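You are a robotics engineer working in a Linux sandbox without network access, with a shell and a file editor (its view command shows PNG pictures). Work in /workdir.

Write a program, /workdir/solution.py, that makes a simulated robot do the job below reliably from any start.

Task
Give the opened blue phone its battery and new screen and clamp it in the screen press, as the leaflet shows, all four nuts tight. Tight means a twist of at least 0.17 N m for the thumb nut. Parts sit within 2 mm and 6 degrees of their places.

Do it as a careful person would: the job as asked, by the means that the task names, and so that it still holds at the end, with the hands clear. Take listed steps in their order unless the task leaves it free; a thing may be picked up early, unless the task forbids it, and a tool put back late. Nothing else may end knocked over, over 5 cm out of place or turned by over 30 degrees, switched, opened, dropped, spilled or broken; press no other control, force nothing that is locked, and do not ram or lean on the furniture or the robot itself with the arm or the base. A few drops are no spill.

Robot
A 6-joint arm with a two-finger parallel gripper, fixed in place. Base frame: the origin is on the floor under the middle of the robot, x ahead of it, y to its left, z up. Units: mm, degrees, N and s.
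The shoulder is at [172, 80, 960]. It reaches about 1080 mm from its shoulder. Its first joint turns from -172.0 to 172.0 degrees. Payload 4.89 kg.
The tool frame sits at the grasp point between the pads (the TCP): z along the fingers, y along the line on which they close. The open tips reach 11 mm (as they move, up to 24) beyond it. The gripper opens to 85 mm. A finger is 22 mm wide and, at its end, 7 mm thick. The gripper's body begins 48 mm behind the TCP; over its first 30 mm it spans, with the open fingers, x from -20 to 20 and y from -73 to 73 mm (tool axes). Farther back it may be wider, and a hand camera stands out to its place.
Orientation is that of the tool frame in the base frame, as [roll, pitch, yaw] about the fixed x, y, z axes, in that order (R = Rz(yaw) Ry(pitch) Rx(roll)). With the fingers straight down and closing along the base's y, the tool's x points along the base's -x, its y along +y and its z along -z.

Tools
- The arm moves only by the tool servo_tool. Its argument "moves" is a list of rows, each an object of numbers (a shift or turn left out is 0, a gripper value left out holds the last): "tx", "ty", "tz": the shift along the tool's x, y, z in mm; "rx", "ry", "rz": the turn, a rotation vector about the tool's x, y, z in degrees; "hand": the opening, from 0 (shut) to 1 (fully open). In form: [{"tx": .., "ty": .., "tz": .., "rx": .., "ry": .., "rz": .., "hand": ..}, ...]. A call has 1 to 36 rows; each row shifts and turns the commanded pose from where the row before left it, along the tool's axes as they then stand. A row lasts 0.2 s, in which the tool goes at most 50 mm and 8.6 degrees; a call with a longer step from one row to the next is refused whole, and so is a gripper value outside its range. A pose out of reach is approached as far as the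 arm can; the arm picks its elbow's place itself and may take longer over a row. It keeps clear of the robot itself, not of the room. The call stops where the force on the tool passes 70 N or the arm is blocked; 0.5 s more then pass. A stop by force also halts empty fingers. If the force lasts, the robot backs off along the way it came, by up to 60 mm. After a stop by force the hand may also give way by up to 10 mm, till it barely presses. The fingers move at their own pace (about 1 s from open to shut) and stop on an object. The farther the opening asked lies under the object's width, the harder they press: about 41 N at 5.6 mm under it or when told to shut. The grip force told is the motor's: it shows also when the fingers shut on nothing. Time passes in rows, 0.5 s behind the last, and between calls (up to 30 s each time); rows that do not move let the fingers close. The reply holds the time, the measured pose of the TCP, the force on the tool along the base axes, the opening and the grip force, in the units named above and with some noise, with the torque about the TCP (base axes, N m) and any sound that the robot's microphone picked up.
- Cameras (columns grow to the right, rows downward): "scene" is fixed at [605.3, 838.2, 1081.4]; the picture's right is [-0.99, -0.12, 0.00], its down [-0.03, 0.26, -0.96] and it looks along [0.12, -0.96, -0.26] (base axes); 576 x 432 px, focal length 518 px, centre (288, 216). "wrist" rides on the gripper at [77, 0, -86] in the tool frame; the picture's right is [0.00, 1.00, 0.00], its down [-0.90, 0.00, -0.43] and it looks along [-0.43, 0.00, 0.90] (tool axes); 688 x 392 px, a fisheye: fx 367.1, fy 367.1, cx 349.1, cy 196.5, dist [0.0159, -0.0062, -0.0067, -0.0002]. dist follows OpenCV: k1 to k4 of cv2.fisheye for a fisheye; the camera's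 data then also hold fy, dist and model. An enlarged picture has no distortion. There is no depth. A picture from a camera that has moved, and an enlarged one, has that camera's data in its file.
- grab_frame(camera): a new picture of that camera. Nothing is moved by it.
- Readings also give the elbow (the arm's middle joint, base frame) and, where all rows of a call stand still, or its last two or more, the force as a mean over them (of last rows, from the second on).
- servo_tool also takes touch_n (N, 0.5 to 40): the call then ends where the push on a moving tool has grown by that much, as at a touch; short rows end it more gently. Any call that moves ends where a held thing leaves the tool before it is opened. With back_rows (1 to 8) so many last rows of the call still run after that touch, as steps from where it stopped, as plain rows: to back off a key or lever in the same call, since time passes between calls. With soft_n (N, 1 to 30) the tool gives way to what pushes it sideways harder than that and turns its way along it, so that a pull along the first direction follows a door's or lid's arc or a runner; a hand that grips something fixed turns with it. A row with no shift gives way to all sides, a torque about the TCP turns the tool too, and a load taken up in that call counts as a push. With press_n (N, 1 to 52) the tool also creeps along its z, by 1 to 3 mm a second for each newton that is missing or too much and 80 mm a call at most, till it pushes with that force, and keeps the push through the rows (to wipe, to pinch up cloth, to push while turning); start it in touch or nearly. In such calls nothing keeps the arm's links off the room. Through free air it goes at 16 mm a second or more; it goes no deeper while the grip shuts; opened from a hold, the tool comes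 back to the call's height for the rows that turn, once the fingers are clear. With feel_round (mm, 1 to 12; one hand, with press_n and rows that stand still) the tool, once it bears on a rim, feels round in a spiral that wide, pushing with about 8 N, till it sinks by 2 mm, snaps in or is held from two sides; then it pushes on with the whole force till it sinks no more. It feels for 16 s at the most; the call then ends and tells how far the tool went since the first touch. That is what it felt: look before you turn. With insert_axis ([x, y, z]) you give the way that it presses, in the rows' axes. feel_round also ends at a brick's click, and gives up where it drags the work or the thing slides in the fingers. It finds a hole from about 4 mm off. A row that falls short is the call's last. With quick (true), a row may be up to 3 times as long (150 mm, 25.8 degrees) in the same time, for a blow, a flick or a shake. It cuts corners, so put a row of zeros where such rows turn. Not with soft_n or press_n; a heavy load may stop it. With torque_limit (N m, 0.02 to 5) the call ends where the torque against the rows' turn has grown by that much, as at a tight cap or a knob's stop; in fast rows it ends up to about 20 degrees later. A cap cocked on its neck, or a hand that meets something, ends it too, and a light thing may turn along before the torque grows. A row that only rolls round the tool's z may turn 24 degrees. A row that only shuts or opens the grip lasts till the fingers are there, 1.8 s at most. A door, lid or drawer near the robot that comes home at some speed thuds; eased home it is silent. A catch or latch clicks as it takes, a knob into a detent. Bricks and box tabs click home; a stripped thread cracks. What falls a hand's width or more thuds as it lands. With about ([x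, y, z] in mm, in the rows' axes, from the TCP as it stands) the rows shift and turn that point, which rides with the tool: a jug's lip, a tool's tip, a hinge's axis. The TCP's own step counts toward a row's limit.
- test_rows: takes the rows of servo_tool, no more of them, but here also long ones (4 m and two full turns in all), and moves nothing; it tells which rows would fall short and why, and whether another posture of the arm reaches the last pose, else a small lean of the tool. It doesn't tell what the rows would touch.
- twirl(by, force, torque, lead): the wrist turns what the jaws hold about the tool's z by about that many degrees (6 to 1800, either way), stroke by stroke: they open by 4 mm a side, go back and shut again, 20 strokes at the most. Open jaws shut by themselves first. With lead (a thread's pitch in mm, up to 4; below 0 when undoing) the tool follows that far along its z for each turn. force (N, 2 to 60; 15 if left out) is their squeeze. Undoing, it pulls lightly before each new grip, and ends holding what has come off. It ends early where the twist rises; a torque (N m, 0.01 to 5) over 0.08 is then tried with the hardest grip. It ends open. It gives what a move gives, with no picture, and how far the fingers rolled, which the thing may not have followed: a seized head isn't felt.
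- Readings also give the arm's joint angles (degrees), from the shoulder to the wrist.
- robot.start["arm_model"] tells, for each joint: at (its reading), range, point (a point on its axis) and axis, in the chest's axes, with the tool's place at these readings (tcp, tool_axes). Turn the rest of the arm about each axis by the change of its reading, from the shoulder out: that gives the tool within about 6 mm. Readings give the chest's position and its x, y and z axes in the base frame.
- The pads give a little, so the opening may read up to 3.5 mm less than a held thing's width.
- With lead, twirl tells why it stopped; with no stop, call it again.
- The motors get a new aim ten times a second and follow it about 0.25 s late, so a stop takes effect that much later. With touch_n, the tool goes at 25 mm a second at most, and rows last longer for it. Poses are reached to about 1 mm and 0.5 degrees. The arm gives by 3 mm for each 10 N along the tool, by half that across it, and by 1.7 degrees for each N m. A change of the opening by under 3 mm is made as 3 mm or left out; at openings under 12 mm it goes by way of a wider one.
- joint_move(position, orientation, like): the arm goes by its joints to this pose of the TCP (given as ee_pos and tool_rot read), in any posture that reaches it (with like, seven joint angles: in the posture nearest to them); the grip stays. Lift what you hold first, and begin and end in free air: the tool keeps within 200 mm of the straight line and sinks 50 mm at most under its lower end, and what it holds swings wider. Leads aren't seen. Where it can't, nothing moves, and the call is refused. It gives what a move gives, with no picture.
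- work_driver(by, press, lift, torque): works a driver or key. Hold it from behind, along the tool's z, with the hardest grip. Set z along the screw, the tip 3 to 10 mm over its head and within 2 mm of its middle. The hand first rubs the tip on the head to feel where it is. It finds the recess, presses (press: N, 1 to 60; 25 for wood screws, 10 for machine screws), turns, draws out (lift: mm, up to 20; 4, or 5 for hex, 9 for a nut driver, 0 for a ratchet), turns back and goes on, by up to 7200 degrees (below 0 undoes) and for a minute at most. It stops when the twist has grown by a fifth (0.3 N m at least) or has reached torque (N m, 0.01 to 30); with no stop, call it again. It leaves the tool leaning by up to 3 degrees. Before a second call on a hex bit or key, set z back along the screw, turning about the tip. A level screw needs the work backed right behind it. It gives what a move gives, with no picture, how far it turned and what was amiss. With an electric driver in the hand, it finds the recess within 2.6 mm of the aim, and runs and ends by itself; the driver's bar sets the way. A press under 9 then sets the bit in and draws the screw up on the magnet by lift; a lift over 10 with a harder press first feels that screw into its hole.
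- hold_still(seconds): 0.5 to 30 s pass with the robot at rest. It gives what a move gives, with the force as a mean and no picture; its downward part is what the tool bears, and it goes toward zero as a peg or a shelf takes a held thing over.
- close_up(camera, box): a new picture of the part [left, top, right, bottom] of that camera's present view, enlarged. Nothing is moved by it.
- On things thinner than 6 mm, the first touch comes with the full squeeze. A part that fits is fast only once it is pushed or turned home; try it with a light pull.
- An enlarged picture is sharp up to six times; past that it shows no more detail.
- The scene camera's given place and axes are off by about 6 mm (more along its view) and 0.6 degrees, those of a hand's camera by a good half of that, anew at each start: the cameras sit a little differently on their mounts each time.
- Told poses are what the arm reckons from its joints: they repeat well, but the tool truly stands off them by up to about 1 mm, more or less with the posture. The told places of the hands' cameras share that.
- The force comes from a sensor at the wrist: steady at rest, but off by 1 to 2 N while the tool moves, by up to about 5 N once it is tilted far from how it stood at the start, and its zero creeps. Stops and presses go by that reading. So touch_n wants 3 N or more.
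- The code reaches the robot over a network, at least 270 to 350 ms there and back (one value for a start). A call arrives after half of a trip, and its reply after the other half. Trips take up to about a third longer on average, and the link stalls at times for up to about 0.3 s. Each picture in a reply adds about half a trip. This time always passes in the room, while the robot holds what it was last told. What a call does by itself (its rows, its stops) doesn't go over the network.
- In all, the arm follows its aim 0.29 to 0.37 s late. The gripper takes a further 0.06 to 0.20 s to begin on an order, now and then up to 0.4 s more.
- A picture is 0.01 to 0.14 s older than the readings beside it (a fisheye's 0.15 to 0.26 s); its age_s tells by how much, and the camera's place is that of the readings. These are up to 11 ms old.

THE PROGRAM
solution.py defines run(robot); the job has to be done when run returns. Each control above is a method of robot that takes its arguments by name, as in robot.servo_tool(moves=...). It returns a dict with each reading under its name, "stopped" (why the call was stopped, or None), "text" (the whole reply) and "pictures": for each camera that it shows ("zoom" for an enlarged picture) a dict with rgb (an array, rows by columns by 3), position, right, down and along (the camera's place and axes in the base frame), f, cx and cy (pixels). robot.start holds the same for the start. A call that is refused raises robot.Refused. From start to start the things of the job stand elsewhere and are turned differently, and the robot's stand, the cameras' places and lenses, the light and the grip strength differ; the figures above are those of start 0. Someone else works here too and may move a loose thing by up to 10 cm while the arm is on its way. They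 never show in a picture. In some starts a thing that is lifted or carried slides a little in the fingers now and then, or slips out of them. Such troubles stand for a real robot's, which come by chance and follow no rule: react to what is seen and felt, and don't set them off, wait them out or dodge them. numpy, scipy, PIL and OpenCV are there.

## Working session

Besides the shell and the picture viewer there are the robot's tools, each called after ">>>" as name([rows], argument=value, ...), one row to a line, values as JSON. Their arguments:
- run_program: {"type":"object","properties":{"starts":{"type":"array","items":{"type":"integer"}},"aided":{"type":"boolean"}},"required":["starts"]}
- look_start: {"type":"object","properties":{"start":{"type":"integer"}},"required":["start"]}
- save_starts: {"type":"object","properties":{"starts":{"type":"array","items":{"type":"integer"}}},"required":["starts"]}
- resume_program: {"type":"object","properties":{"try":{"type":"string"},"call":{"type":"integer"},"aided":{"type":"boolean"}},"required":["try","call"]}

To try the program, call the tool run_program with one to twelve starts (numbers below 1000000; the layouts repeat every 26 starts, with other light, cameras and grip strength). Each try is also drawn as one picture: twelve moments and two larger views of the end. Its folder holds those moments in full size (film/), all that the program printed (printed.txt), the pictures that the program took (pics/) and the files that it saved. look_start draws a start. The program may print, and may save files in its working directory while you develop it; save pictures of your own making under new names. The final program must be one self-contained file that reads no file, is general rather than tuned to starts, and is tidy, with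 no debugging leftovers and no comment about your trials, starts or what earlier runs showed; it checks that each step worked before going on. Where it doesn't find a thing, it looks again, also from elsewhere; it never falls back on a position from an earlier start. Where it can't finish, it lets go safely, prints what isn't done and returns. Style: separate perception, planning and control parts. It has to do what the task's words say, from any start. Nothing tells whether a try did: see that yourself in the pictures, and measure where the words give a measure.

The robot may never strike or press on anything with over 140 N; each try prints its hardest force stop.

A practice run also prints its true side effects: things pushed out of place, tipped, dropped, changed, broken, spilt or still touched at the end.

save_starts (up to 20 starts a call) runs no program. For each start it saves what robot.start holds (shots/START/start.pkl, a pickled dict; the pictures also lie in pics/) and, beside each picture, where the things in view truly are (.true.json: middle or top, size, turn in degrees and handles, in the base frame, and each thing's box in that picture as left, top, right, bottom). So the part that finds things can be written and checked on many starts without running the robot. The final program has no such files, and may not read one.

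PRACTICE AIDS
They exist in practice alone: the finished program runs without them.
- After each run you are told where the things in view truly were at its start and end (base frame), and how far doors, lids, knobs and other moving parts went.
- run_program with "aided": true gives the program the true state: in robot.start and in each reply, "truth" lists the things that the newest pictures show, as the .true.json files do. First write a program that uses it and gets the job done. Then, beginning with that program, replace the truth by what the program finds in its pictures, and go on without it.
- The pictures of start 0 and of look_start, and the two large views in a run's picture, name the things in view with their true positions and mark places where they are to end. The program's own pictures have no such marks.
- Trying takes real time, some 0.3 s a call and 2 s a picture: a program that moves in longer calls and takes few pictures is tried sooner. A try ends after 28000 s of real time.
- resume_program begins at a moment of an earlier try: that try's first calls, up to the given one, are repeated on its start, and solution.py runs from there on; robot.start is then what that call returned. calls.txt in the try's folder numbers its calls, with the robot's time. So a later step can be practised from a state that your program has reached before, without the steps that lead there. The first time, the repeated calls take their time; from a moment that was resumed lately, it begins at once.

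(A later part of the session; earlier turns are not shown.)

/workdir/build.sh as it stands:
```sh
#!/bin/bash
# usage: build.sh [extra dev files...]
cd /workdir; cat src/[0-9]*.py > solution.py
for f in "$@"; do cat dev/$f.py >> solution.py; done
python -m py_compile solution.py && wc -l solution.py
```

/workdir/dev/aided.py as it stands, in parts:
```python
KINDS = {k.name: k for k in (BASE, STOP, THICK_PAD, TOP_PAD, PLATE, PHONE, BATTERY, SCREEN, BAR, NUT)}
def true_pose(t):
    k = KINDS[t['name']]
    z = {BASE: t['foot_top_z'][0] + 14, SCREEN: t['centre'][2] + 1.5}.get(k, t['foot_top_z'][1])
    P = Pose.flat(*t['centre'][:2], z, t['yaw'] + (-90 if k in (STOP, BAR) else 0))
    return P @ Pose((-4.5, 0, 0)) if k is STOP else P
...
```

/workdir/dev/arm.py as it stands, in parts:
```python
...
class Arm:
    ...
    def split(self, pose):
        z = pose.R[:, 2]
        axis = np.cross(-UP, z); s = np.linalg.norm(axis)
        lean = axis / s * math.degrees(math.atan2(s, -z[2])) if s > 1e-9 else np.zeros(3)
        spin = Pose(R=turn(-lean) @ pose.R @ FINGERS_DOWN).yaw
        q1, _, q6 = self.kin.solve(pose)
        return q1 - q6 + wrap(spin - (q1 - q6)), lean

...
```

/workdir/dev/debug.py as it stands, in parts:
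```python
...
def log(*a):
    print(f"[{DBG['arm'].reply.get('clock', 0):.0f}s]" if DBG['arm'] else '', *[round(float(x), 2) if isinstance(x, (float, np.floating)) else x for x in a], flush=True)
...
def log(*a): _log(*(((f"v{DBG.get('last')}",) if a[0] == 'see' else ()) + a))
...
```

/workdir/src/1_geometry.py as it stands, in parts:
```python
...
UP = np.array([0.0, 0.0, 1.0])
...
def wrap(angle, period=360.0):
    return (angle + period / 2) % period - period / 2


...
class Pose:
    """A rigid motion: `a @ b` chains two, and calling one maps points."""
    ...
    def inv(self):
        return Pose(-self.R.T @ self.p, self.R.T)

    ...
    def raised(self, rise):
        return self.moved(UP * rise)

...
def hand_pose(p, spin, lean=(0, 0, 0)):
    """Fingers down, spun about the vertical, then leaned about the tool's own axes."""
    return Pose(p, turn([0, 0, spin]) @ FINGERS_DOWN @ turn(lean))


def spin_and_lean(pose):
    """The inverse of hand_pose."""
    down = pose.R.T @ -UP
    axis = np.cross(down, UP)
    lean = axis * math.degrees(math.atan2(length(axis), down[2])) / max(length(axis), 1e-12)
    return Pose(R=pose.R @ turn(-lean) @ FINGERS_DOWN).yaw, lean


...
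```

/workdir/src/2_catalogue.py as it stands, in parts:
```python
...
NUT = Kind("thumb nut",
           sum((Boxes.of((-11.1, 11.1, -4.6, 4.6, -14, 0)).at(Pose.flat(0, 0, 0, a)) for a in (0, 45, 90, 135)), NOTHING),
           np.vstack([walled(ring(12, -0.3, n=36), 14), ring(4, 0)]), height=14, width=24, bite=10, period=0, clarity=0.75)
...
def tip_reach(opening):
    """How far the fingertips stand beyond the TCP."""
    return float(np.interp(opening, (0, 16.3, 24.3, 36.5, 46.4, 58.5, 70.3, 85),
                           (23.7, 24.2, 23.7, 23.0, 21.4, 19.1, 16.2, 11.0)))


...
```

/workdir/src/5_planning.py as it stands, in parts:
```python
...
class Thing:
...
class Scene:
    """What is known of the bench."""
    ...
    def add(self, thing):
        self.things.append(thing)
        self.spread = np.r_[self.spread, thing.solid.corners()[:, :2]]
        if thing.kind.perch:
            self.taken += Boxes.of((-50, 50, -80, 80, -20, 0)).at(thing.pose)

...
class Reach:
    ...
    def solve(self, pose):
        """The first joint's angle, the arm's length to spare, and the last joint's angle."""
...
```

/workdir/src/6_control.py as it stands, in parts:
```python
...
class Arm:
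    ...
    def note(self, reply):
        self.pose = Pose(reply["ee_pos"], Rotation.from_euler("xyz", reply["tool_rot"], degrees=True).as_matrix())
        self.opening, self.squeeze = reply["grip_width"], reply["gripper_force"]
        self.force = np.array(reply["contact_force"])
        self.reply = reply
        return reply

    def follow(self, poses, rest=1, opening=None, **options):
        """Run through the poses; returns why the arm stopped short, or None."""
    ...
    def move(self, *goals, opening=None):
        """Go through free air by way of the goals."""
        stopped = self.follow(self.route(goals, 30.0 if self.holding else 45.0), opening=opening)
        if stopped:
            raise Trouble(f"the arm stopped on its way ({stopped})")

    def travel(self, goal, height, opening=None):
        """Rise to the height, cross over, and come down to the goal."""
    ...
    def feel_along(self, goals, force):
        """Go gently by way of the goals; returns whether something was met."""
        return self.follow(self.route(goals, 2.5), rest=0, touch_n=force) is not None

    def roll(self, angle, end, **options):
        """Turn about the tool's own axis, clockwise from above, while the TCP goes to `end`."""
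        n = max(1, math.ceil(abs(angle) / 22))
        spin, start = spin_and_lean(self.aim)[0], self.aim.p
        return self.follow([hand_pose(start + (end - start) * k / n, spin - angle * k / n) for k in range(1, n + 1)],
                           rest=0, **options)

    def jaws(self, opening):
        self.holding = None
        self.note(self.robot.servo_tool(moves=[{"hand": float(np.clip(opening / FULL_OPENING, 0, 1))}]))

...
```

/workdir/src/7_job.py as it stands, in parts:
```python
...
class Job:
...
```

View /workdir/runs/018_start14/film.png

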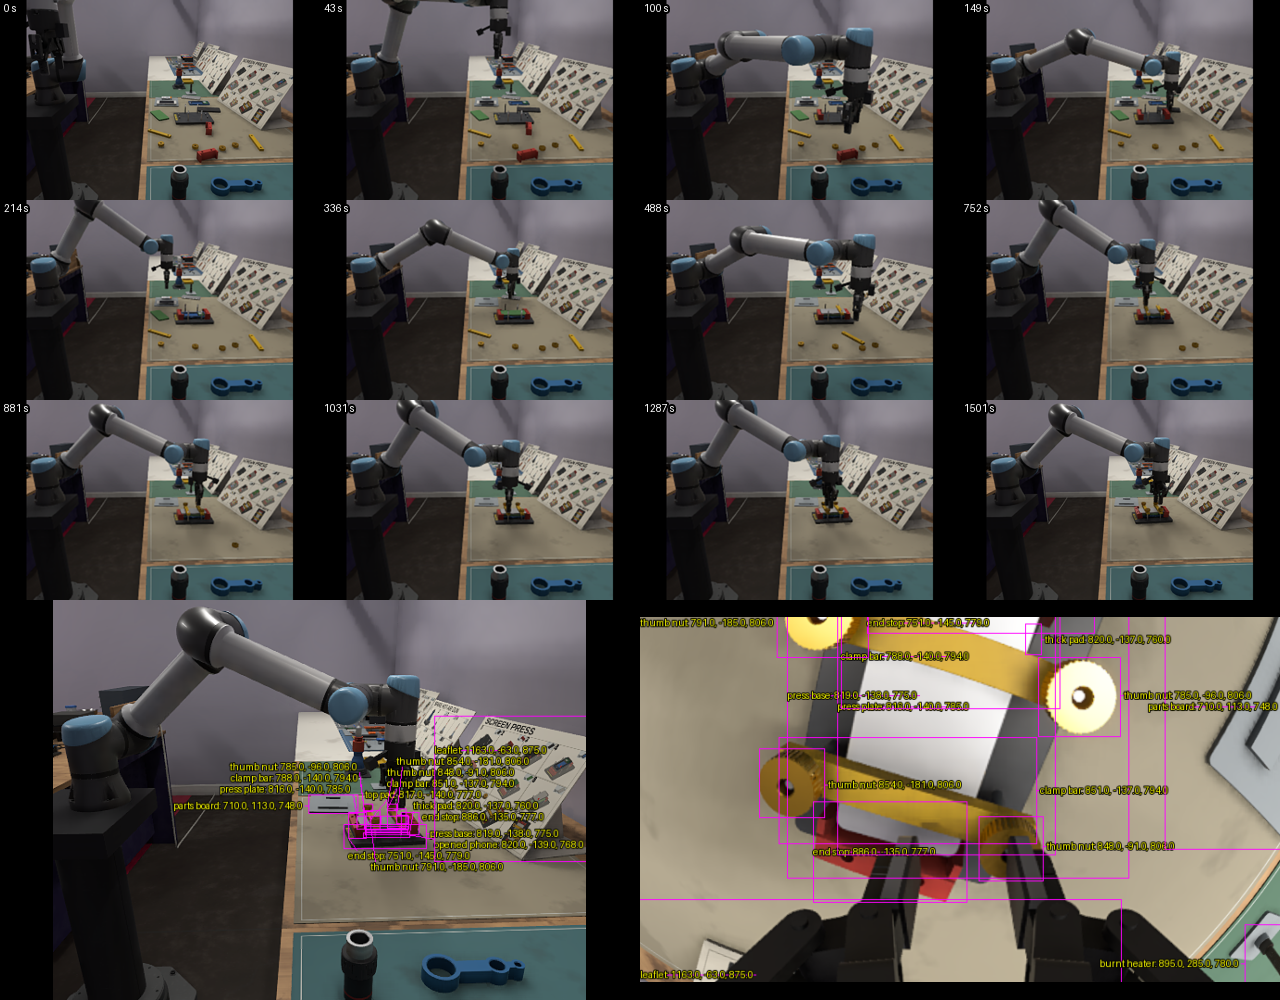

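```bash
cd /workdir && cat dev/x_nut2.py dev/const0.py | cut -c1-220; sed -n 460,470p runs/018_start14/calls.txt | cut -c1-200; ls runs/018_start14 | head -8; ls runs/018_start14/pics | tail -3; du -sh runs
```

```text
def xrun(self):
    a=self.arm; T=a.robot.close_up(camera='scene',box=[0,0,576,432])['truth']
    self.eye.mount.p[:]=[77.86,-1.51,-83.55]
    import pickle
    m=pickle.load(open('/workdir/runs/015_start0/v050.pkl','rb'))['mount'] if False else MOUNT
    self.eye.mount=Pose(*m)
    self.scene=Scene(Pose.flat(817.6,-49.9,756,-94.57))
    for s in LEAFLET[:10]: self.scene.things.append(Thing(s.kind,self.seat_of(s),True))
    for p in [(629,-313),(731,-285),(687,-125),(749,-213)]: self.scene.things.append(Thing(NUT,Pose.flat(*p,756,0)))
    for step in LEAFLET[10:]: self.fit_part(step)
Job.run=xrun
def einit(self,arm):
    self.arm=arm; self.lens=arm.robot.grab_frame(camera='wrist')['pictures']['wrist']
    told = arm.pose.inv() @ Pose(self.lens["position"], self.axes(self.lens)); self.told_turn, self.mount = TOLD, told
Eye.__init__=einit
_ai=Arm.__init__
def ainit(self,robot):
    r=robot.hold_still(seconds=.5); robot.start.update({k:v for k,v in r.items() if k!='pictures'}); robot.start['arm_model']=MODEL; _ai(self,robot)
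Arm.__init__=ainit
MOUNT=[[77.74638173711999, -1.545043925617932, -83.80796331258507], [[0.004106120631775241, -0.9036978072644342, -0.42815115662439923], [0.9999756713686584, 0.006124978323628979, -0.0033378602930629144], [0.0056388335813
TOLD=np.array([[-0.00028112753216913666, -0.9028420160886202, -0.4299723420783551], [0.9999999127246596, -0.00012092655274491031, -0.00039990929212705193], [0.00030905983845337903, -0.429972416977885, 0.9028419712885594]
MODEL={'at': [-54.6, 6.12, 0.0, 101.05, 107.18, 89.99, -54.61], 'range': [[-170.0, 170.0], [-95.0, 112.0], [0.0, 0.0], [2.0, 164.0], [-66.0, 273.0], [-170.0, 170.0], [-175.0, 175.0]], 'point': [[60.0, 0.0, 0.0], [172.5, 
460 1066.9 s servo_tool
461 1069.5 s servo_tool
462 1071.7 s servo_tool
463 1073.6 s servo_tool
464 1075.6 s servo_tool
465 1076.0 s close_up
466 1084.1 s servo_tool
467 1087.2 s servo_tool
468 1114.7 s twirl
469 1116.2 s servo_tool
470 1119.3 s servo_tool
b00.pkl
b35.pkl
calls.txt
film
film.png
fits.pkl
log.txt
pics
649_wrist.png
651_wrist.json
651_wrist.png
1.6G	runs
```

```bash
cd /workdir && df -h /workdir | tail -1; sed -n 470,472p runs/018_start9/calls.txt; cat > solution.py <<'E'
import numpy as np
def run(robot):
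    def T():
        t=robot.close_up(camera='scene',box=[0,0,576,432])['truth']
        return [(x['centre'],x['yaw']) for x in t if x['name'] in('press base','thumb nut')]
    def show(tag,r): print(tag,r['tool_rot'][2],r['ee_pos'][2],'F',r['contact_force'],'T',r['ft_torque'],'g',r['grip_width'],r['gripper_force'],r['stopped'] and r['stopped'][:40])
    print(T())
    show('open',robot.hold_still(seconds=.6))
    for k in range(4):
        for h in ((18.4/85,10/85,0) if k==0 else (0,)): show(f'grip {h:.2f}',robot.servo_tool(moves=[{'hand':h}]))
        n=0
        for i in range(8):
            r=robot.servo_tool(moves=[{'rz':5}]*4,torque_limit=.12); show(f' roll',r); n+=1
            if r['stopped']: break
        if r['stopped']:
            print(T())
            for i in range(14):
                show('  step',robot.servo_tool(moves=[{'rz':2},{},{}]))
            print(T())
            show('open',robot.servo_tool(moves=[{'hand':32/85}])); print(T()); return
        show('open',robot.servo_tool(moves=[{'hand':32/85}]))
        robot.servo_tool(moves=[{'rz':-20}]*n)
E
```

```text
/dev/vda        252G  3.1G   79G   4% /
470 1037.7 s servo_tool
471 1040.7 s servo_tool
472 1067.5 s twirl
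```

>>> resume_program(try="018_start14", call=467, aided=true)

```text
start 14: the program ran to its end; ended at 1150 s after 38 calls; force stops 0; side effects: none; picture: runs/019_start14/film.png
truly, at the start (base frame, mm): press base middle [824.0, -152.0, 775.0], turned -90.0 degrees; end stop middle [869.0, -282.0, 757.0], turned -104.0 degrees; end stop middle [811.0, -483.0, 757.0], turned 17.0 degrees; thick pad middle [938.0, -34.0, 746.0], turned 81.0 degrees; top pad middle [658.0, -99.0, 746.0], turned -158.0 degrees; opened phone middle [905.0, 76.0, 746.0], turned -90.0 degrees; flat battery middle [714.0, 161.0, 756.0], turned -94.0 degrees; new screen middle [707.0, 75.0, 755.0], turned -94.0 degrees; press plate middle [877.0, 185.0, 746.0], turned -112.0 degrees; clamp bar middle [650.0, -299.0, 747.0], turned -35.0 degrees; clamp bar middle [1031.0, -390.0, 747.0], turned 85.0 degrees; thumb nut middle [882.0, -432.0, 749.0], turned -41.0 degrees; thumb nut middle [938.0, -413.0, 749.0], turned 91.0 degrees; thumb nut middle [783.0, -416.0, 749.0], turned 48.0 degrees; thumb nut middle [653.0, -392.0, 749.0], turned -60.0 degrees
truly, at the end (base frame, mm): press base middle [824.0, -152.0, 775.0], turned -90.0 degrees; end stop middle [759.0, -152.0, 771.0], turned 90.0 degrees; end stop middle [889.0, -152.0, 771.0], turned -90.0 degrees; thick pad middle [824.0, -152.0, 760.0], turned 90.0 degrees; top pad middle [824.0, -151.0, 777.0], turned -90.0 degrees; opened phone middle [825.0, -152.0, 768.0], turned -90.0 degrees; press plate middle [823.0, -152.0, 785.0], turned -90.0 degrees; clamp bar middle [855.0, -152.0, 794.0], turned -90.0 degrees; clamp bar middle [791.0, -152.0, 794.0], turned 90.0 degrees; thumb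 nut middle [856.0, -107.0, 806.0], turned -97.0 degrees; thumb nut middle [792.0, -197.0, 807.0], turned -87.0 degrees; thumb nut middle [792.0, -107.0, 807.0], turned -120.0 degrees; thumb nut middle [856.0, -197.0, 807.0], turned 150.0 degrees; parts board middle [710.0, 113.0, 748.0], turned -94.0 degrees; leaflet middle [1163.0, -63.0, 875.0], turned -80.0 degrees; burnt heater middle [895.0, 285.0, 780.0], turned -90.0 degrees
e
 roll 122.8 825.9 F [0.8, 0.6, 0.1] T [-0.09, 0.1, 0.04] g 23.6 27.3 None
 roll 102.9 825.8 F [1.0, -0.1, 0.4] T [0.02, 0.13, 0.03] g 23.6 27.3 None
 roll 83.0 825.8 F [0.9, 0.2, 0.5] T [-0.02, 0.12, 0.03] g 23.6 27.1 None
 roll 62.8 825.7 F [0.7, -0.4, 0.2] T [0.04, 0.08, 0.02] g 23.6 27.0 None
 roll 43.0 825.7 F [1.1, 0.0, 0.2] T [0.0, 0.14, 0.03] g 23.6 26.9 None
open 43.0 825.7 F [0.8, 0.2, 0.2] T [-0.04, 0.11, 0.0] g 31.6 0.1 None
grip 0.00 -157.1 825.8 F [0.8, 0.1, 0.5] T [-0.04, 0.12, 0.0] g 23.9 27.5 None
 roll -177.2 825.8 F [0.9, 0.1, 0.2] T [-0.01, 0.13, 0.04] g 23.9 27.4 None
 roll 162.7 825.7 F [0.4, -0.2, 0.2] T [0.01, 0.08, 0.03] g 23.9 27.4 None
 roll 142.9 825.7 F [0.3, 0.2, 0.6] T [-0.11, 0.12, 0.02] g 23.9 27.7 None
 roll 124.5 825.6 F [0.9, 0.7, 1.0] T [-0.12, 0.16, -0.08] g 23.9 28.1 stopped in row 4: the torque grew by the
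[([824.0, -152.0, 775.0], -90.0), ([856.0, -107.0, 806.0], -86.0), ([792.0, -197.0, 807.0], -87.0), ([792.0, -107.0, 807.0], -120.0), ([856.0, -197.0, 807.0], 151.0)]
  step 122.7 825.7 F [1.4, -0.4, -0.1] T [-0.14, 0.09, -0.03] g 23.9 28.1 None
  step 120.6 825.7 F [0.9, -0.1, 0.2] T [0.03, 0.04, -0.03] g 23.9 28.2 None
  step 118.6 825.7 F [-0.4, 0.9, 2.6] T [-0.09, 0.21, -0.07] g 23.9 28.6 None
  step 116.8 825.7 F [1.3, -0.3, 0.3] T [-0.08, 0.23, 0.12] g 23.9 27.3 None
  step 114.9 825.7 F [-0.2, 0.4, 0.9] T [0.06, 0.03, 0.1] g 23.9 27.8 None
  step 113.0 825.7 F [0.6, -0.2, 0.0] T [-0.08, 0.12, 0.11] g 23.9 27.6 None
  step 111.0 825.7 F [0.2, 0.4, 0.4] T [-0.02, 0.08, 0.12] g 23.9 27.5 None
  step 109.0 825.7 F [-0.2, 0.2, 0.8] T [0.04, 0.03, 0.07] g 23.9 27.8 None
  step 107.0 825.7 F [0.9, 0.0, -0.1] T [-0.03, 0.14, 0.11] g 23.6 27.8 None
  step 105.0 825.7 F [0.5, 0.6, 0.0] T [-0.07, 0.09, 0.08] g 23.6 28.2 None
  step 102.8 825.7 F [0.5, 0.1, 0.3] T [0.05, 0.08, 0.01] g 23.6 28.1 None
  step 100.8 825.7 F [0.9, -0.2, 0.1] T [-0.06, 0.12, 0.05] g 23.2 28.3 None
  step 98.9 825.7 F [0.4, 0.2, 0.0] T [-0.01, 0.07, 0.11] g 23.2 27.7 None
  step 97.0 825.7 F [0.3, 0.5, 0.4] T [-0.1, 0.07, 0.17] g 23.2 27.5 None
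[([824.0, -152.0, 775.0], -90.0), ([856.0, -107.0, 806.0], -97.0), ([792.0, -197.0, 807.0], -87.0), ([792.0, -107.0, 807.0], -120.0), ([856.0, -197.0, 807.0], 150.0)]
open 97.0 825.7 F [0.1, 0.2, 0.2] T [-0.04, 0.04, 0.0] g 32.5 0.0 None
[([824.0, -152.0, 775.0], -90.0), ([856.0, -107.0, 806.0], -97.0), ([792.0, -197.0, 807.0], -87.0), ([792.0, -107.0, 807.0], -120.0), ([856.0, -197.0, 807.0], 150.0)]
```

```bash
cd /workdir && head -20 runs/019_start14/printed.txt | cut -c1-200
```

```text
[([824.0, -152.0, 775.0], -90.0), ([856.0, -107.0, 807.0], 150.0), ([792.0, -197.0, 807.0], -87.0), ([792.0, -107.0, 807.0], -120.0), ([856.0, -197.0, 807.0], 151.0)]
open -157.3 826.1 F [1.1, 0.7, -0.1] T [-0.1, 0.15, 0.01] g 33.5 0.1 None
grip 0.22 -157.3 826.1 F [0.8, 0.6, 0.3] T [-0.1, 0.12, 0.01] g 23.6 16.3 None
grip 0.12 -157.4 826.1 F [0.9, 0.6, 0.1] T [-0.08, 0.13, -0.01] g 23.6 27.0 None
grip 0.00 -157.4 826.1 F [1.2, 0.7, 0.1] T [-0.09, 0.16, 0.0] g 23.6 27.5 None
 roll -177.2 826.1 F [1.3, -0.1, 0.2] T [0.0, 0.15, 0.03] g 23.6 27.7 None
 roll 163.0 826.0 F [0.6, 0.8, 0.2] T [-0.11, 0.08, 0.04] g 23.6 27.5 None
 roll 142.8 826.0 F [1.1, 0.3, 0.3] T [-0.03, 0.16, 0.03] g 23.6 27.1 None
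 roll 122.8 825.9 F [0.8, 0.6, 0.1] T [-0.09, 0.1, 0.04] g 23.6 27.3 None
 roll 102.9 825.8 F [1.0, -0.1, 0.4] T [0.02, 0.13, 0.03] g 23.6 27.3 None
 roll 83.0 825.8 F [0.9, 0.2, 0.5] T [-0.02, 0.12, 0.03] g 23.6 27.1 None
 roll 62.8 825.7 F [0.7, -0.4, 0.2] T [0.04, 0.08, 0.02] g 23.6 27.0 None
 roll 43.0 825.7 F [1.1, 0.0, 0.2] T [0.0, 0.14, 0.03] g 23.6 26.9 None
open 43.0 825.7 F [0.8, 0.2, 0.2] T [-0.04, 0.11, 0.0] g 31.6 0.1 None
grip 0.00 -157.1 825.8 F [0.8, 0.1, 0.5] T [-0.04, 0.12, 0.0] g 23.9 27.5 None
 roll -177.2 825.8 F [0.9, 0.1, 0.2] T [-0.01, 0.13, 0.04] g 23.9 27.4 None
 roll 162.7 825.7 F [0.4, -0.2, 0.2] T [0.01, 0.08, 0.03] g 23.9 27.4 None
 roll 142.9 825.7 F [0.3, 0.2, 0.6] T [-0.11, 0.12, 0.02] g 23.9 27.7 None
 roll 124.5 825.6 F [0.9, 0.7, 1.0] T [-0.12, 0.16, -0.08] g 23.9 28.1 stopped in row 4: the torque grew by the
[([824.0, -152.0, 775.0], -90.0), ([856.0, -107.0, 806.0], -86.0), ([792.0, -197.0, 807.0], -87.0), ([792.0, -107.0, 807.0], -120.0), ([856.0, -197.0, 807.0], 151.0)]
```

```bash
cd /workdir && tail -22 runs/019_start14/calls.txt | head -8; cat > solution.py <<'E'
import numpy as np
def run(robot):
    def T(full=False):
        t=robot.close_up(camera='scene',box=[0,0,576,432])['truth']
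        if full: print([x for x in t if x['name']=='thumb nut'][0])
        return [x['yaw'] for x in t if x['name'] in('press base','thumb nut')]
    def show(tag,r): print(tag,r['tool_rot'][2],'T',r['ft_torque'][2],'g',r['grip_width'],r['gripper_force'],r['stopped'] and r['stopped'][:40],end=' ')
    def samples(n=6): return [robot.servo_tool(moves=[{}])['ft_torque'][2] for _ in range(n)]
    T(True)
    robot.servo_tool(moves=[{'hand':0}])
    for i in range(8): robot.servo_tool(moves=[{'rz':20}])
    robot.servo_tool(moves=[{'hand':32/85}]); robot.servo_tool(moves=[{'rz':-20}]*8); robot.servo_tool(moves=[{'hand':0}])
    robot.servo_tool(moves=[{'rz':15}]*4)
    for i in range(26):
        r=robot.servo_tool(moves=[{'rz':2},{},{}]); show('step',r); print(samples(),T(),r.get('sound',''))
    print(r['text'])
    robot.servo_tool(moves=[{'hand':32/85}]); print(samples(),T())
E
```

```text
484 1117.4 s servo_tool
485 1119.4 s servo_tool
486 1121.2 s servo_tool
487 1123.2 s servo_tool
488 1123.6 s close_up
489 1125.4 s servo_tool
490 1127.0 s servo_tool
491 1128.7 s servo_tool
```

>>> resume_program(try="018_start14", call=467, aided=true)

```text
start 14: the program ran to its end; ended at 1373 s after 230 calls; force stops 0; side effects: none; picture: runs/020_start14/film.png
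truly, at the start (base frame, mm): press base middle [824.0, -152.0, 775.0], turned -90.0 degrees; end stop middle [869.0, -282.0, 757.0], turned -104.0 degrees; end stop middle [811.0, -483.0, 757.0], turned 17.0 degrees; thick pad middle [938.0, -34.0, 746.0], turned 81.0 degrees; top pad middle [658.0, -99.0, 746.0], turned -158.0 degrees; opened phone middle [905.0, 76.0, 746.0], turned -90.0 degrees; flat battery middle [714.0, 161.0, 756.0], turned -94.0 degrees; new screen middle [707.0, 75.0, 755.0], turned -94.0 degrees; press plate middle [877.0, 185.0, 746.0], turned -112.0 degrees; clamp bar middle [650.0, -299.0, 747.0], turned -35.0 degrees; clamp bar middle [1031.0, -390.0, 747.0], turned 85.0 degrees; thumb nut middle [882.0, -432.0, 749.0], turned -41.0 degrees; thumb nut middle [938.0, -413.0, 749.0], turned 91.0 degrees; thumb nut middle [783.0, -416.0, 749.0], turned 48.0 degrees; thumb nut middle [653.0, -392.0, 749.0], turned -60.0 degrees
truly, at the end (base frame, mm): press base middle [824.0, -152.0, 775.0], turned -90.0 degrees; end stop middle [759.0, -151.0, 771.0], turned 90.0 degrees; end stop middle [889.0, -152.0, 771.0], turned -90.0 degrees; thick pad middle [825.0, -152.0, 760.0], turned 89.0 degrees; top pad middle [824.0, -151.0, 777.0], turned -90.0 degrees; opened phone middle [825.0, -152.0, 768.0], turned -90.0 degrees; press plate middle [823.0, -152.0, 785.0], turned -90.0 degrees; clamp bar middle [856.0, -152.0, 794.0], turned -90.0 degrees; clamp bar middle [791.0, -152.0, 794.0], turned 90.0 degrees; thumb nut middle [856.0, -107.0, 806.0], turned -120.0 degrees; thumb nut middle [792.0, -197.0, 807.0], turned -87.0 degrees; thumb nut middle [792.0, -107.0, 807.0], turned -120.0 degrees; thumb nut middle [856.0, -197.0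, 807.0], turned 132.0 degrees; parts board middle [710.0, 113.0, 748.0], turned -94.0 degrees; leaflet middle [1163.0, -63.0, 875.0], turned -80.0 degrees; burnt heater middle [895.0, 285.0, 780.0], turned -90.0 degrees
0] 
step 125.1 T 0.13 g 23.2 28.0 None [0.05, 0.02, 0.0, 0.0, 0.01, -0.03] [-90.0, -100.0, -87.0, -120.0, 137.0] 
step 123.1 T 0.13 g 23.2 27.2 None [0.08, 0.07, 0.04, 0.05, 0.07, 0.06] [-90.0, -101.0, -87.0, -120.0, 137.0] 
step 121.2 T 0.16 g 23.2 27.9 None [0.1, 0.08, 0.07, 0.07, 0.08, 0.06] [-90.0, -102.0, -87.0, -120.0, 137.0] 
step 119.3 T 0.17 g 23.6 27.9 None [0.13, 0.11, 0.1, 0.08, 0.09, 0.09] [-90.0, -103.0, -87.0, -120.0, 137.0] 
step 117.3 T 0.21 g 23.6 27.6 None [0.08, 0.08, 0.1, 0.11, 0.1, 0.1] [-90.0, -104.0, -87.0, -120.0, 137.0] 
step 115.3 T 0.21 g 23.6 27.9 None [0.1, 0.12, 0.13, 0.07, 0.11, 0.15] [-90.0, -106.0, -87.0, -120.0, 136.0] 
step 113.1 T 0.2 g 23.6 27.9 None [0.12, 0.1, 0.14, 0.11, 0.05, 0.13] [-90.0, -108.0, -87.0, -120.0, 136.0] 
step 111.2 T 0.21 g 23.6 27.6 None [0.09, 0.08, 0.1, 0.09, 0.09, 0.07] [-90.0, -109.0, -87.0, -120.0, 136.0] 
step 109.3 T 0.15 g 23.6 28.2 None [0.08, 0.09, 0.09, 0.08, 0.08, 0.08] [-90.0, -110.0, -87.0, -120.0, 136.0] 
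step 107.3 T 0.16 g 23.6 27.9 None [0.11, 0.07, 0.07, 0.09, 0.07, 0.09] [-90.0, -112.0, -87.0, -120.0, 135.0] 
step 105.0 T 0.22 g 23.6 27.8 None [0.08, 0.05, 0.06, 0.09, 0.08, 0.07] [-90.0, -113.0, -87.0, -120.0, 135.0] 
step 103.2 T 0.2 g 23.6 27.8 None [0.13, 0.07, 0.07, 0.07, 0.08, 0.05] [-90.0, -114.0, -87.0, -120.0, 135.0] 
step 101.2 T 0.17 g 23.6 28.0 None [0.08, 0.0, 0.06, 0.07, 0.03, 0.04] [-90.0, -115.0, -87.0, -120.0, 134.0] 
step 99.3 T 0.2 g 23.9 27.7 None [0.08, 0.08, 0.04, 0.06, 0.05, 0.04] [-90.0, -117.0, -87.0, -120.0, 134.0] 
step 97.3 T 0.21 g 23.9 27.5 None [0.16, 0.11, 0.06, 0.04, 0.04, 0.03] [-90.0, -118.0, -87.0, -120.0, 133.0] 
step 95.1 T 0.15 g 23.9 28.3 None [0.08, 0.06, 0.07, 0.03, -0.02, 0.05] [-90.0, -119.0, -87.0, -120.0, 133.0] 
step 93.2 T 0.16 g 23.9 27.8 None [0.09, 0.07, 0.0, -0.01, 0.03, 0.0] [-90.0, -119.0, -87.0, -120.0, 132.0] 
step 91.1 T 0.1 g 23.9 27.7 None [0.05, 0.01, 0.02, 0.05, 0.0, 0.02] [-90.0, -120.0, -87.0, -120.0, 132.0] 
clock: 1355.4
ee_pos: [856.1, -106.0, 826.0]
tool_rot: [-179.9, 0.1, 91.1]
contact_force: [0.3, 0.5, 0.6]
mean force: [0.63, 0.5, 0.14]
ft_torque: [-0.03, 0.18, 0.1]
grip_width: 23.9
gripper_force: 27.7
joint angles: [-17.1, 51.5, 0.0, 62.0, 113.4, 90.2, 71.7]
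elbow: [380.0, -90.9, 1224.0]
joints allow a turn about the tool's z of: [100.0, -240.0]
chest position: [-0.1, 0.1, 960.0]
chest axes: [[1.0, 0.0, 0.0], [0.0, 1.0, 0.0], [0.0, 0.0, 1.0]]
[0.0, 0.0, 0.0, 0.0, 0.0, 0.0] [-90.0, -120.0, -87.0, -120.0, 132.0]
```

```bash
cd /workdir && cat runs/020_start14/printed.txt | cut -c1-300 | head -30
```

```text
{'name': 'thumb nut', 'centre': [856.0, -107.0, 807.0], 'size': [24.0, 24.0, 14.0], 'yaw': 150.0, 'tilt': 0, 'foot_top_z': [800.0, 814.0]}
step 140.8 T 0.03 g 23.9 27.7 None [0.0, -0.01, -0.01, -0.02, 0.02, -0.01] [-90.0, -72.0, -87.0, -120.0, 151.0] 
step 138.7 T 0.02 g 23.9 27.8 None [-0.01, 0.0, 0.03, 0.03, 0.0, 0.0] [-90.0, -75.0, -87.0, -120.0, 151.0] 
step 136.6 T -0.01 g 23.9 27.6 None [-0.03, -0.01, -0.02, -0.02, -0.02, 0.0] [-90.0, -79.0, -87.0, -120.0, 151.0] 
step 134.7 T -0.02 g 23.9 27.8 None [-0.03, -0.04, 0.0, 0.01, -0.02, -0.05] [-90.0, -88.0, -87.0, -120.0, 150.0] 
step 132.6 T -0.02 g 23.2 28.0 None [-0.06, -0.05, -0.05, -0.04, -0.08, -0.03] [-90.0, -94.0, -87.0, -120.0, 149.0] 
step 130.7 T -0.08 g 23.2 27.9 None [-0.03, -0.09, -0.1, -0.04, -0.01, -0.01] [-90.0, -96.0, -87.0, -120.0, 146.0] 
step 128.9 T 0.15 g 23.2 28.4 None [0.02, 0.04, 0.04, -0.06, -0.04, -0.03] [-90.0, -98.0, -87.0, -120.0, 141.0] 
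step 126.8 T -0.03 g 23.2 27.4 None [-0.04, -0.03, -0.03, -0.04, -0.02, -0.01] [-90.0, -100.0, -87.0, -120.0, 137.0] 
step 125.1 T 0.13 g 23.2 28.0 None [0.05, 0.02, 0.0, 0.0, 0.01, -0.03] [-90.0, -100.0, -87.0, -120.0, 137.0] 
step 123.1 T 0.13 g 23.2 27.2 None [0.08, 0.07, 0.04, 0.05, 0.07, 0.06] [-90.0, -101.0, -87.0, -120.0, 137.0] 
step 121.2 T 0.16 g 23.2 27.9 None [0.1, 0.08, 0.07, 0.07, 0.08, 0.06] [-90.0, -102.0, -87.0, -120.0, 137.0] 
step 119.3 T 0.17 g 23.6 27.9 None [0.13, 0.11, 0.1, 0.08, 0.09, 0.09] [-90.0, -103.0, -87.0, -120.0, 137.0] 
step 117.3 T 0.21 g 23.6 27.6 None [0.08, 0.08, 0.1, 0.11, 0.1, 0.1] [-90.0, -104.0, -87.0, -120.0, 137.0] 
step 115.3 T 0.21 g 23.6 27.9 None [0.1, 0.12, 0.13, 0.07, 0.11, 0.15] [-90.0, -106.0, -87.0, -120.0, 136.0] 
step 113.1 T 0.2 g 23.6 27.9 None [0.12, 0.1, 0.14, 0.11, 0.05, 0.13] [-90.0, -108.0, -87.0, -120.0, 136.0] 
step 111.2 T 0.21 g 23.6 27.6 None [0.09, 0.08, 0.1, 0.09, 0.09, 0.07] [-90.0, -109.0, -87.0, -120.0, 136.0] 
step 109.3 T 0.15 g 23.6 28.2 None [0.08, 0.09, 0.09, 0.08, 0.08, 0.08] [-90.0, -110.0, -87.0, -120.0, 136.0] 
step 107.3 T 0.16 g 23.6 27.9 None [0.11, 0.07, 0.07, 0.09, 0.07, 0.09] [-90.0, -112.0, -87.0, -120.0, 135.0] 
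step 105.0 T 0.22 g 23.6 27.8 None [0.08, 0.05, 0.06, 0.09, 0.08, 0.07] [-90.0, -113.0, -87.0, -120.0, 135.0] 
step 103.2 T 0.2 g 23.6 27.8 None [0.13, 0.07, 0.07, 0.07, 0.08, 0.05] [-90.0, -114.0, -87.0, -120.0, 135.0] 
step 101.2 T 0.17 g 23.6 28.0 None [0.08, 0.0, 0.06, 0.07, 0.03, 0.04] [-90.0, -115.0, -87.0, -120.0, 134.0] 
step 99.3 T 0.2 g 23.9 27.7 None [0.08, 0.08, 0.04, 0.06, 0.05, 0.04] [-90.0, -117.0, -87.0, -120.0, 134.0] 
step 97.3 T 0.21 g 23.9 27.5 None [0.16, 0.11, 0.06, 0.04, 0.04, 0.03] [-90.0, -118.0, -87.0, -120.0, 133.0] 
step 95.1 T 0.15 g 23.9 28.3 None [0.08, 0.06, 0.07, 0.03, -0.02, 0.05] [-90.0, -119.0, -87.0, -120.0, 133.0] 
step 93.2 T 0.16 g 23.9 27.8 None [0.09, 0.07, 0.0, -0.01, 0.03, 0.0] [-90.0, -119.0, -87.0, -120.0, 132.0] 
step 91.1 T 0.1 g 23.9 27.7 None [0.05, 0.01, 0.02, 0.05, 0.0, 0.02] [-90.0, -120.0, -87.0, -120.0, 132.0] 
clock: 1355.4
ee_pos: [856.1, -106.0, 826.0]
tool_rot: [-179.9, 0.1, 91.1]
```

```bash
cd /workdir && cat > dev/resume.py <<'E'
import glob
def resumed(robot, run):
    """A Job as it stood in an earlier try; the scene comes from the truth."""
    s = int(run.split('start')[-1])
    st = pickle.load(open(f'/workdir/runs/{run}/start.pkl' if glob.glob(f'/workdir/runs/{run}/start.pkl') else f'/workdir/shots/{s}/start.pkl', 'rb'))
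    now = robot.hold_still(seconds=.5)
    robot.start.clear(); robot.start.update(st)
    job = Job(robot)
    job.arm.note(now); job.arm.aim = job.arm.pose
    job.eye.mount = Pose(*pickle.load(open(sorted(glob.glob(f'/workdir/runs/{run}/v*.pkl'))[-1], 'rb'))['mount'])
    T = truth(robot)
    job.scene = Scene(true_pose([t for t in T if t['name'] == 'press base'][0]))
    for t in T:
        if t['name'] in KINDS and t['name'] != 'press base':
            P = true_pose(t); local = job.scene.base.pose.inv()(P.p)
            job.scene.add(Thing(KINDS[t['name']], P, abs(local[0]) < 62 and abs(local[1]) < 92))
    return job
def truth(robot): return robot.close_up(camera='scene', box=[0, 0, 576, 432])['truth']
def brief(robot):
    T = truth(robot)
    return ' '.join(f"{t['name'].split()[-1][:4]}:" + (f"{t['yaw']:.0f}/{t['centre'][2]:.0f}" if t['name'] != 'press base' else f"{t['centre'][:2]}{t['yaw']:.0f}") + (f"t{t['tilt']}" if t['tilt'] else '') for t in T if t['name'] in ('press base', 'thumb nut', 'end stop', 'clamp bar'))
E
cat > dev/x_tight.py <<'E'
def run(robot):
    job = resumed(robot, '018_start14'); arm = job.arm
    nuts = [t for t in job.scene.things if t.kind is NUT]
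    log(brief(robot))
    def goto(nut, roll=-150):
        swing = job.reach.solve(hand_pose(nut.pose.p, 0))[0]
        at = hand_pose(np.r_[nut.pose.p[:2], 813 + tip_reach(24) - NUT.bite], swing - roll)
        arm.travel(at.raised(22), at.p[2] + 22, 33); arm.feel_along([at], 8); return at
    for nut in nuts:
        at = goto(nut); arm.jaws(0); y = arm.pose.yaw
        s = arm.roll(300, at.p - UP * .7, torque_limit=.08); log('snug', s and s[:30], wrap(y - arm.pose.yaw - 150) + 150, arm.reply['ft_torque'], arm.squeeze); arm.jaws(33); log(brief(robot))
    for lim in (.15, .2, .25, .3, .4):
        for nut in nuts:
            at = goto(nut); arm.jaws(0); y = arm.pose.yaw; spin = spin_and_lean(arm.aim)[0]
            s = arm.follow([hand_pose(at.p, spin - 6 * k) for k in range(1, 11)], rest=0, torque_limit=lim)
            log('tight', lim, s and s[:30], wrap(y - arm.pose.yaw), arm.reply['ft_torque'], arm.force); arm.jaws(33); log(brief(robot))
    arm.move(arm.aim.raised(50))
    for i in range(3): robot.hold_still(seconds=10); log(brief(robot))
E
./build.sh debug aided resume x_tight
```

```text
1312 solution.py
```

>>> resume_program(try="018_start14", call=467, aided=true)

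```text
start 14: the program ran to its end; ended at 1478 s after 179 calls; force stops 0; side effects: none; picture: runs/021_start14/film.png
truly, at the start (base frame, mm): press base middle [824.0, -152.0, 775.0], turned -90.0 degrees; end stop middle [869.0, -282.0, 757.0], turned -104.0 degrees; end stop middle [811.0, -483.0, 757.0], turned 17.0 degrees; thick pad middle [938.0, -34.0, 746.0], turned 81.0 degrees; top pad middle [658.0, -99.0, 746.0], turned -158.0 degrees; opened phone middle [905.0, 76.0, 746.0], turned -90.0 degrees; flat battery middle [714.0, 161.0, 756.0], turned -94.0 degrees; new screen middle [707.0, 75.0, 755.0], turned -94.0 degrees; press plate middle [877.0, 185.0, 746.0], turned -112.0 degrees; clamp bar middle [650.0, -299.0, 747.0], turned -35.0 degrees; clamp bar middle [1031.0, -390.0, 747.0], turned 85.0 degrees; thumb nut middle [882.0, -432.0, 749.0], turned -41.0 degrees; thumb nut middle [938.0, -413.0, 749.0], turned 91.0 degrees; thumb nut middle [783.0, -416.0, 749.0], turned 48.0 degrees; thumb nut middle [653.0, -392.0, 749.0], turned -60.0 degrees
truly, at the end (base frame, mm): press base middle [822.0, -149.0, 775.0], turned -91.0 degrees; end stop middle [754.0, -150.0, 780.0], turned 93.0 degrees; end stop middle [888.0, -151.0, 771.0], turned -92.0 degrees; thick pad middle [824.0, -148.0, 760.0], turned 86.0 degrees; top pad middle [821.0, -150.0, 777.0], turned -92.0 degrees; opened phone middle [823.0, -149.0, 768.0], turned -93.0 degrees; press plate middle [820.0, -150.0, 785.0], turned -90.0 degrees; clamp bar middle [854.0, -150.0, 794.0], turned -91.0 degrees; clamp bar middle [791.0, -148.0, 794.0], turned 89.0 degrees; thumb nut middle [855.0, -105.0, 806.0], turned 145.0 degrees; thumb nut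 middle [789.0, -193.0, 806.0], turned 159.0 degrees; thumb nut middle [792.0, -103.0, 806.0], turned 25.0 degrees; thumb nut middle [853.0, -195.0, 806.0], turned -57.0 degrees; leaflet middle [1163.0, -63.0, 875.0], turned -80.0 degrees; parts board middle [710.0, 113.0, 748.0], turned -94.0 degrees; lens arm middle [856.0, -628.0, 753.0], turned -90.0 degrees
```

```bash
cd /workdir && grep -v '  ! ' runs/021_start14/log.txt | cut -c1-200
```

```text
[1089s] base:[824.0, -152.0]-90 stop:90/771 stop:-90/771 bar:-90/794 bar:90/794 nut:150/807 nut:-87/807 nut:-120/807 nut:151/807
[1104s] snug stopped in row 12: the torque  242.6 [-0.04, 0.07, -0.06] 27.9
[1106s] base:[824.0, -152.0]-90 stop:90/771t1 stop:-90/771 bar:-90/794 bar:90/794 nut:-96/806 nut:-87/807 nut:-120/807 nut:150/807
[1123s] snug stopped in row 11: the torque  188.1 [-0.09, 0.08, 0.0] 27.3
[1125s] base:[824.0, -152.0]-90 stop:90/771t1 stop:-90/771 bar:-90/794 bar:90/794 nut:-143/806 nut:102/806 nut:-120/807 nut:136/807
[1142s] snug stopped in row 14: the torque  281.0 [-0.07, 0.13, -0.09] 27.7
[1144s] base:[824.0, -152.0]-90 stop:90/771 stop:-90/771 bar:-90/794 bar:90/794 nut:80/806 nut:-173/806 nut:-21/806 nut:-47/806
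[1161s] snug stopped in row 2: the torque g 2.6 [-0.14, 0.17, -0.05] 28.0
[1163s] base:[824.0, -153.0]-90 stop:90/772t2 stop:-91/771t1 bar:-90/794 bar:90/794 nut:83/806 nut:-170/806 nut:13/806 nut:-55/806
[1174s] tight 0.15 stopped in row 4: the torque g 8.9 [-0.28, -0.03, 0.15] [ 6.   1.2 -6.6]
[1175s] base:[823.0, -151.0]-90 stop:91/772t2 stop:-90/772t1 bar:-90/794 bar:90/794t1 nut:81/806 nut:-165/806 nut:14/806 nut:-55/806
[1187s] tight 0.15 None 60.2 [-0.09, 0.19, 0.03] [-2.9  0.9 -0.1]
[1189s] base:[823.0, -151.0]-90 stop:91/772t3 stop:-90/772t2 bar:-90/794 bar:90/794 nut:80/806 nut:148/806 nut:23/806 nut:-58/806
[1202s] tight 0.15 None 60.4 [0.0, 0.17, 0.15] [-6.6 -1.2  3.6]
[1204s] base:[823.0, -150.0]-90 stop:91/773t4 stop:-90/772t2 bar:-90/794 bar:90/794 nut:80/806 nut:-163/806 nut:-1/806 nut:-58/806
[1216s] tight 0.15 stopped in row 6: the torque g 23.2 [-0.27, 0.03, -0.03] [ 2.1 -1.6  0.2]
[1218s] base:[822.0, -152.0]-91 stop:90/774t5 stop:-91/772t2 bar:-91/794 bar:89/794 nut:79/806 nut:-163/806 nut:8/806 nut:-59/806
[1228s] tight 0.2 stopped in row 4: the torque g 10.7 [-0.04, 0.07, 0.07] [ 2.2  0.3 -0.3]
[1230s] base:[822.0, -149.0]-90 stop:91/776t6 stop:-91/771t1 bar:-90/794 bar:90/794 nut:80/806 nut:-163/806 nut:15/806 nut:-50/806
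[1242s] tight 0.2 None 60.2 [-0.04, 0.4, 0.02] [-10.3  -0.1   5. ]
[1244s] base:[822.0, -150.0]-90 stop:91/775t7 stop:-90/771t1 bar:-90/794 bar:90/794 nut:89/806 nut:144/806 nut:26/806 nut:-48/806
[1256s] tight 0.2 stopped in row 8: the torque g 43.2 [-0.09, 0.12, -0.1] [0.2 0.9 0. ]
[1258s] base:[822.0, -150.0]-90 stop:92/776t8 stop:-90/772t1 bar:-90/794 bar:90/794 nut:86/806 nut:162/806 nut:-15/806 nut:-50/806
[1268s] tight 0.2 stopped in row 3: the torque g 12.6 [-0.06, 0.14, -0.15] [0.8 0.4 0.3]
[1270s] base:[822.0, -150.0]-90 stop:91/776t8 stop:-90/772t1 bar:-90/794 bar:90/794 nut:86/806 nut:162/806 nut:-14/806 nut:-50/806
[1280s] tight 0.25 stopped in row 3: the torque g 6.2 [-0.11, 0.13, -0.01] [1.8 0.9 1. ]
[1282s] base:[822.0, -150.0]-90 stop:92/776t8 stop:-90/772t1 bar:-90/794 bar:90/794 nut:86/806 nut:162/806 nut:-14/806 nut:-50/806
[1294s] tight 0.25 None 60.0 [-0.02, 0.38, 0.07] [-8.7  2.   3.4]
[1296s] base:[822.0, -150.0]-90 stop:92/777t8 stop:-90/772t1 bar:-90/794 bar:90/794 nut:86/806 nut:104/806 nut:8/806 nut:-58/806
[1309s] tight 0.25 None 59.7 [-0.11, 0.31, 0.08] [-6.1  1.3  0.4]
[1311s] base:[823.0, -149.0]-90 stop:91/778t8 stop:-91/771 bar:-90/794 bar:90/794 nut:96/806 nut:135/806 nut:-28/806 nut:-53/806
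[1323s] tight 0.25 stopped in row 7: the torque g 25.4 [-0.06, 0.18, 0.02] [0.1 0.2 0. ]
[1325s] base:[822.0, -149.0]-91 stop:91/778t9 stop:-91/771 bar:-91/794 bar:89/794 nut:98/806 nut:136/806 nut:2/806 nut:-58/806
[1337s] tight 0.3 None 59.8 [-0.14, 0.14, 0.11] [-5.4 -0.8 -0.1]
[1339s] base:[822.0, -147.0]-90 stop:93/780t11 stop:-91/771 bar:-90/794 bar:90/794 nut:98/806 nut:143/806 nut:16/806 nut:-59/806
[1352s] tight 0.3 None 60.1 [-0.11, 0.26, 0.11] [-5.   0.2 -1.8]
[1353s] base:[823.0, -148.0]-90 stop:93/780t14 stop:-91/771 bar:-90/794 bar:90/794 nut:131/806 nut:95/806 nut:31/806 nut:-42/806
[1366s] tight 0.3 None 59.9 [-0.09, 0.14, 0.04] [-6.8  1.7  2.8]
[1368s] base:[823.0, -148.0]-90 stop:91/780t14 stop:-91/771 bar:-90/794 bar:90/794 nut:134/806 nut:149/806 nut:10/806 nut:-59/806
[1380s] tight 0.3 stopped in row 6: the torque g 26.7 [-0.04, 0.17, 0.0] [-1.1  1.6  2.5]
[1382s] base:[822.0, -149.0]-91 stop:91/780t14 stop:-92/771 bar:-91/794 bar:89/794 nut:130/806 nut:162/806 nut:23/806 nut:-60/806
[1394s] tight 0.4 None 59.9 [-0.01, 0.45, 0.12] [-11.2   2.3  11. ]
[1396s] base:[822.0, -147.0]-91 stop:91/780t13 stop:-92/771 bar:-91/794 bar:89/794 nut:128/806 nut:163/806 nut:27/806 nut:-59/806
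[1408s] tight 0.4 None 59.6 [-0.02, 0.37, 0.11] [-14.5   2.3   4.7]
[1410s] base:[822.0, -148.0]-91 stop:93/780t13 stop:-91/771 bar:-91/794 bar:89/794 nut:135/806 nut:120/806 nut:34/806 nut:-53/806
[1424s] tight 0.4 None 60.1 [-0.01, 0.29, 0.07] [-7.2  0.9  1.7]
[1426s] base:[822.0, -148.0]-91 stop:94/780t13 stop:-91/771 bar:-91/794 bar:89/794 nut:143/806 nut:159/806 nut:11/806 nut:-59/806
[1439s] tight 0.4 None 59.4 [-0.03, 0.38, 0.19] [-13.2  -0.2   0.3]
[1441s] base:[822.0, -149.0]-91 stop:93/780t13 stop:-92/771 bar:-91/794 bar:89/794 nut:144/806 nut:158/806 nut:24/806 nut:-60/806
[1444s] base:[822.0, -149.0]-91 stop:93/780t13 stop:-92/771t1 bar:-91/794 bar:89/794 nut:145/806 nut:159/806 nut:25/806 nut:-57/806
[1444s] base:[822.0, -149.0]-91 stop:93/780t13 stop:-92/771t1 bar:-91/794 bar:89/794 nut:145/806 nut:159/806 nut:25/806 nut:-57/806
[1444s] base:[822.0, -149.0]-91 stop:93/780t13 stop:-92/771t1 bar:-91/794 bar:89/794 nut:145/806 nut:159/806 nut:25/806 nut:-57/806
```

```bash
cd /workdir && for s in 13 18; do grep -E 'twirl' runs/018_start$s/log.txt | sed -E "s/the twist at the wrist rose to the torque asked for/ok/; s/\[-?[0-9].*clock: [0-9.]+//; s/'fingers rolled'://; s/'strokes'://" | tr '\n' ';' | cut -c1-900; echo; done; cat > dev/x_tight.py <<'E'
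def run(robot):
    job = resumed(robot, '018_start14'); arm = job.arm
    nuts = [t for t in job.scene.things if t.kind is NUT]
    log(brief(robot))
    def goto(i, roll=-100):
        p = [t for t in truth(robot) if t['name'] == 'thumb nut'][i]['centre']
        swing = job.reach.solve(hand_pose(p, 0))[0]
        at = hand_pose(np.r_[p[:2], 813 + tip_reach(24) - NUT.bite], swing - roll)
        arm.travel(at.raised(16), at.p[2] + 16, 33); arm.move(at); return at
    for rnd, (n, st) in enumerate([(1, 120), (1, 40), (2, 15), (2, 15), (2, 15), (2, 15), (2, 15), (2, 15), (2, 15)]):
        for i in range(4):
            at = goto(i); arm.jaws(0); tq = []
            for k in range(n):
                arm.roll(st, at.p); tq.append(arm.reply['ft_torque'][2])
            f = arm.force
            arm.jaws(33); a = brief(robot); robot.hold_still(seconds=2); b = brief(robot)
            log(rnd, i, tq, f, a, '' if a == b else '\n      THEN ' + b)
E
./build.sh debug aided resume x_tight
```

```text
 { 212.0,  4}; { 1.0,  2}; { 192.0,  4}; { 155.0,  3}; { 26.0,  2}; { 218.0,  4}; { 1.0,  2}; { 251.0,  5}; { 1.0,  2}; { 9.0,  2}; { 9.0,  2}; { 9.0,  2};

 { 191.0,  4}; { 191.0,  4}; { 131.0,  3}; { 131.0,  3}; { 7.0,  2}; { 37.0,  2}; { 45.0,  2}; { 37.0,  2}; { 7.0,  2}; { 7.0,  2}; { 217.0,  5}; { 15.0,  2};

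1311 solution.py
```

>>> resume_program(try="018_start14", call=467, aided=true)

```text
start 14: the program ran to its end; ended at 1668 s after 391 calls; force stops 0; side effects: none; picture: runs/022_start14/film.png
truly, at the start (base frame, mm): press base middle [824.0, -152.0, 775.0], turned -90.0 degrees; end stop middle [869.0, -282.0, 757.0], turned -104.0 degrees; end stop middle [811.0, -483.0, 757.0], turned 17.0 degrees; thick pad middle [938.0, -34.0, 746.0], turned 81.0 degrees; top pad middle [658.0, -99.0, 746.0], turned -158.0 degrees; opened phone middle [905.0, 76.0, 746.0], turned -90.0 degrees; flat battery middle [714.0, 161.0, 756.0], turned -94.0 degrees; new screen middle [707.0, 75.0, 755.0], turned -94.0 degrees; press plate middle [877.0, 185.0, 746.0], turned -112.0 degrees; clamp bar middle [650.0, -299.0, 747.0], turned -35.0 degrees; clamp bar middle [1031.0, -390.0, 747.0], turned 85.0 degrees; thumb nut middle [882.0, -432.0, 749.0], turned -41.0 degrees; thumb nut middle [938.0, -413.0, 749.0], turned 91.0 degrees; thumb nut middle [783.0, -416.0, 749.0], turned 48.0 degrees; thumb nut middle [653.0, -392.0, 749.0], turned -60.0 degrees
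truly, at the end (base frame, mm): press base middle [824.0, -152.0, 775.0], turned -90.0 degrees; end stop middle [759.0, -152.0, 771.0], turned 90.0 degrees; end stop middle [889.0, -152.0, 771.0], turned -90.0 degrees; thick pad middle [825.0, -152.0, 760.0], turned 90.0 degrees; top pad middle [825.0, -152.0, 777.0], turned -90.0 degrees; opened phone middle [825.0, -152.0, 768.0], turned -90.0 degrees; press plate middle [824.0, -152.0, 785.0], turned -90.0 degrees; clamp bar middle [857.0, -153.0, 794.0], turned -90.0 degrees; clamp bar middle [792.0, -153.0, 794.0], turned 90.0 degrees; thumb nut middle [792.0, -197.0, 806.0], turned 58.0 degrees; thumb nut middle [792.0, -107.0, 806.0], turned 19.0 degrees; thumb nut middle [856.0, -197.0, 806.0], turned -68.0 degrees; leaflet middle [1163.0, -63.0, 875.0], turned -80.0 degrees; parts board middle [710.0, 113.0, 748.0], turned -94.0 degrees; lens arm middle [856.0, -628.0, 753.0], turned -90.0 degrees
```

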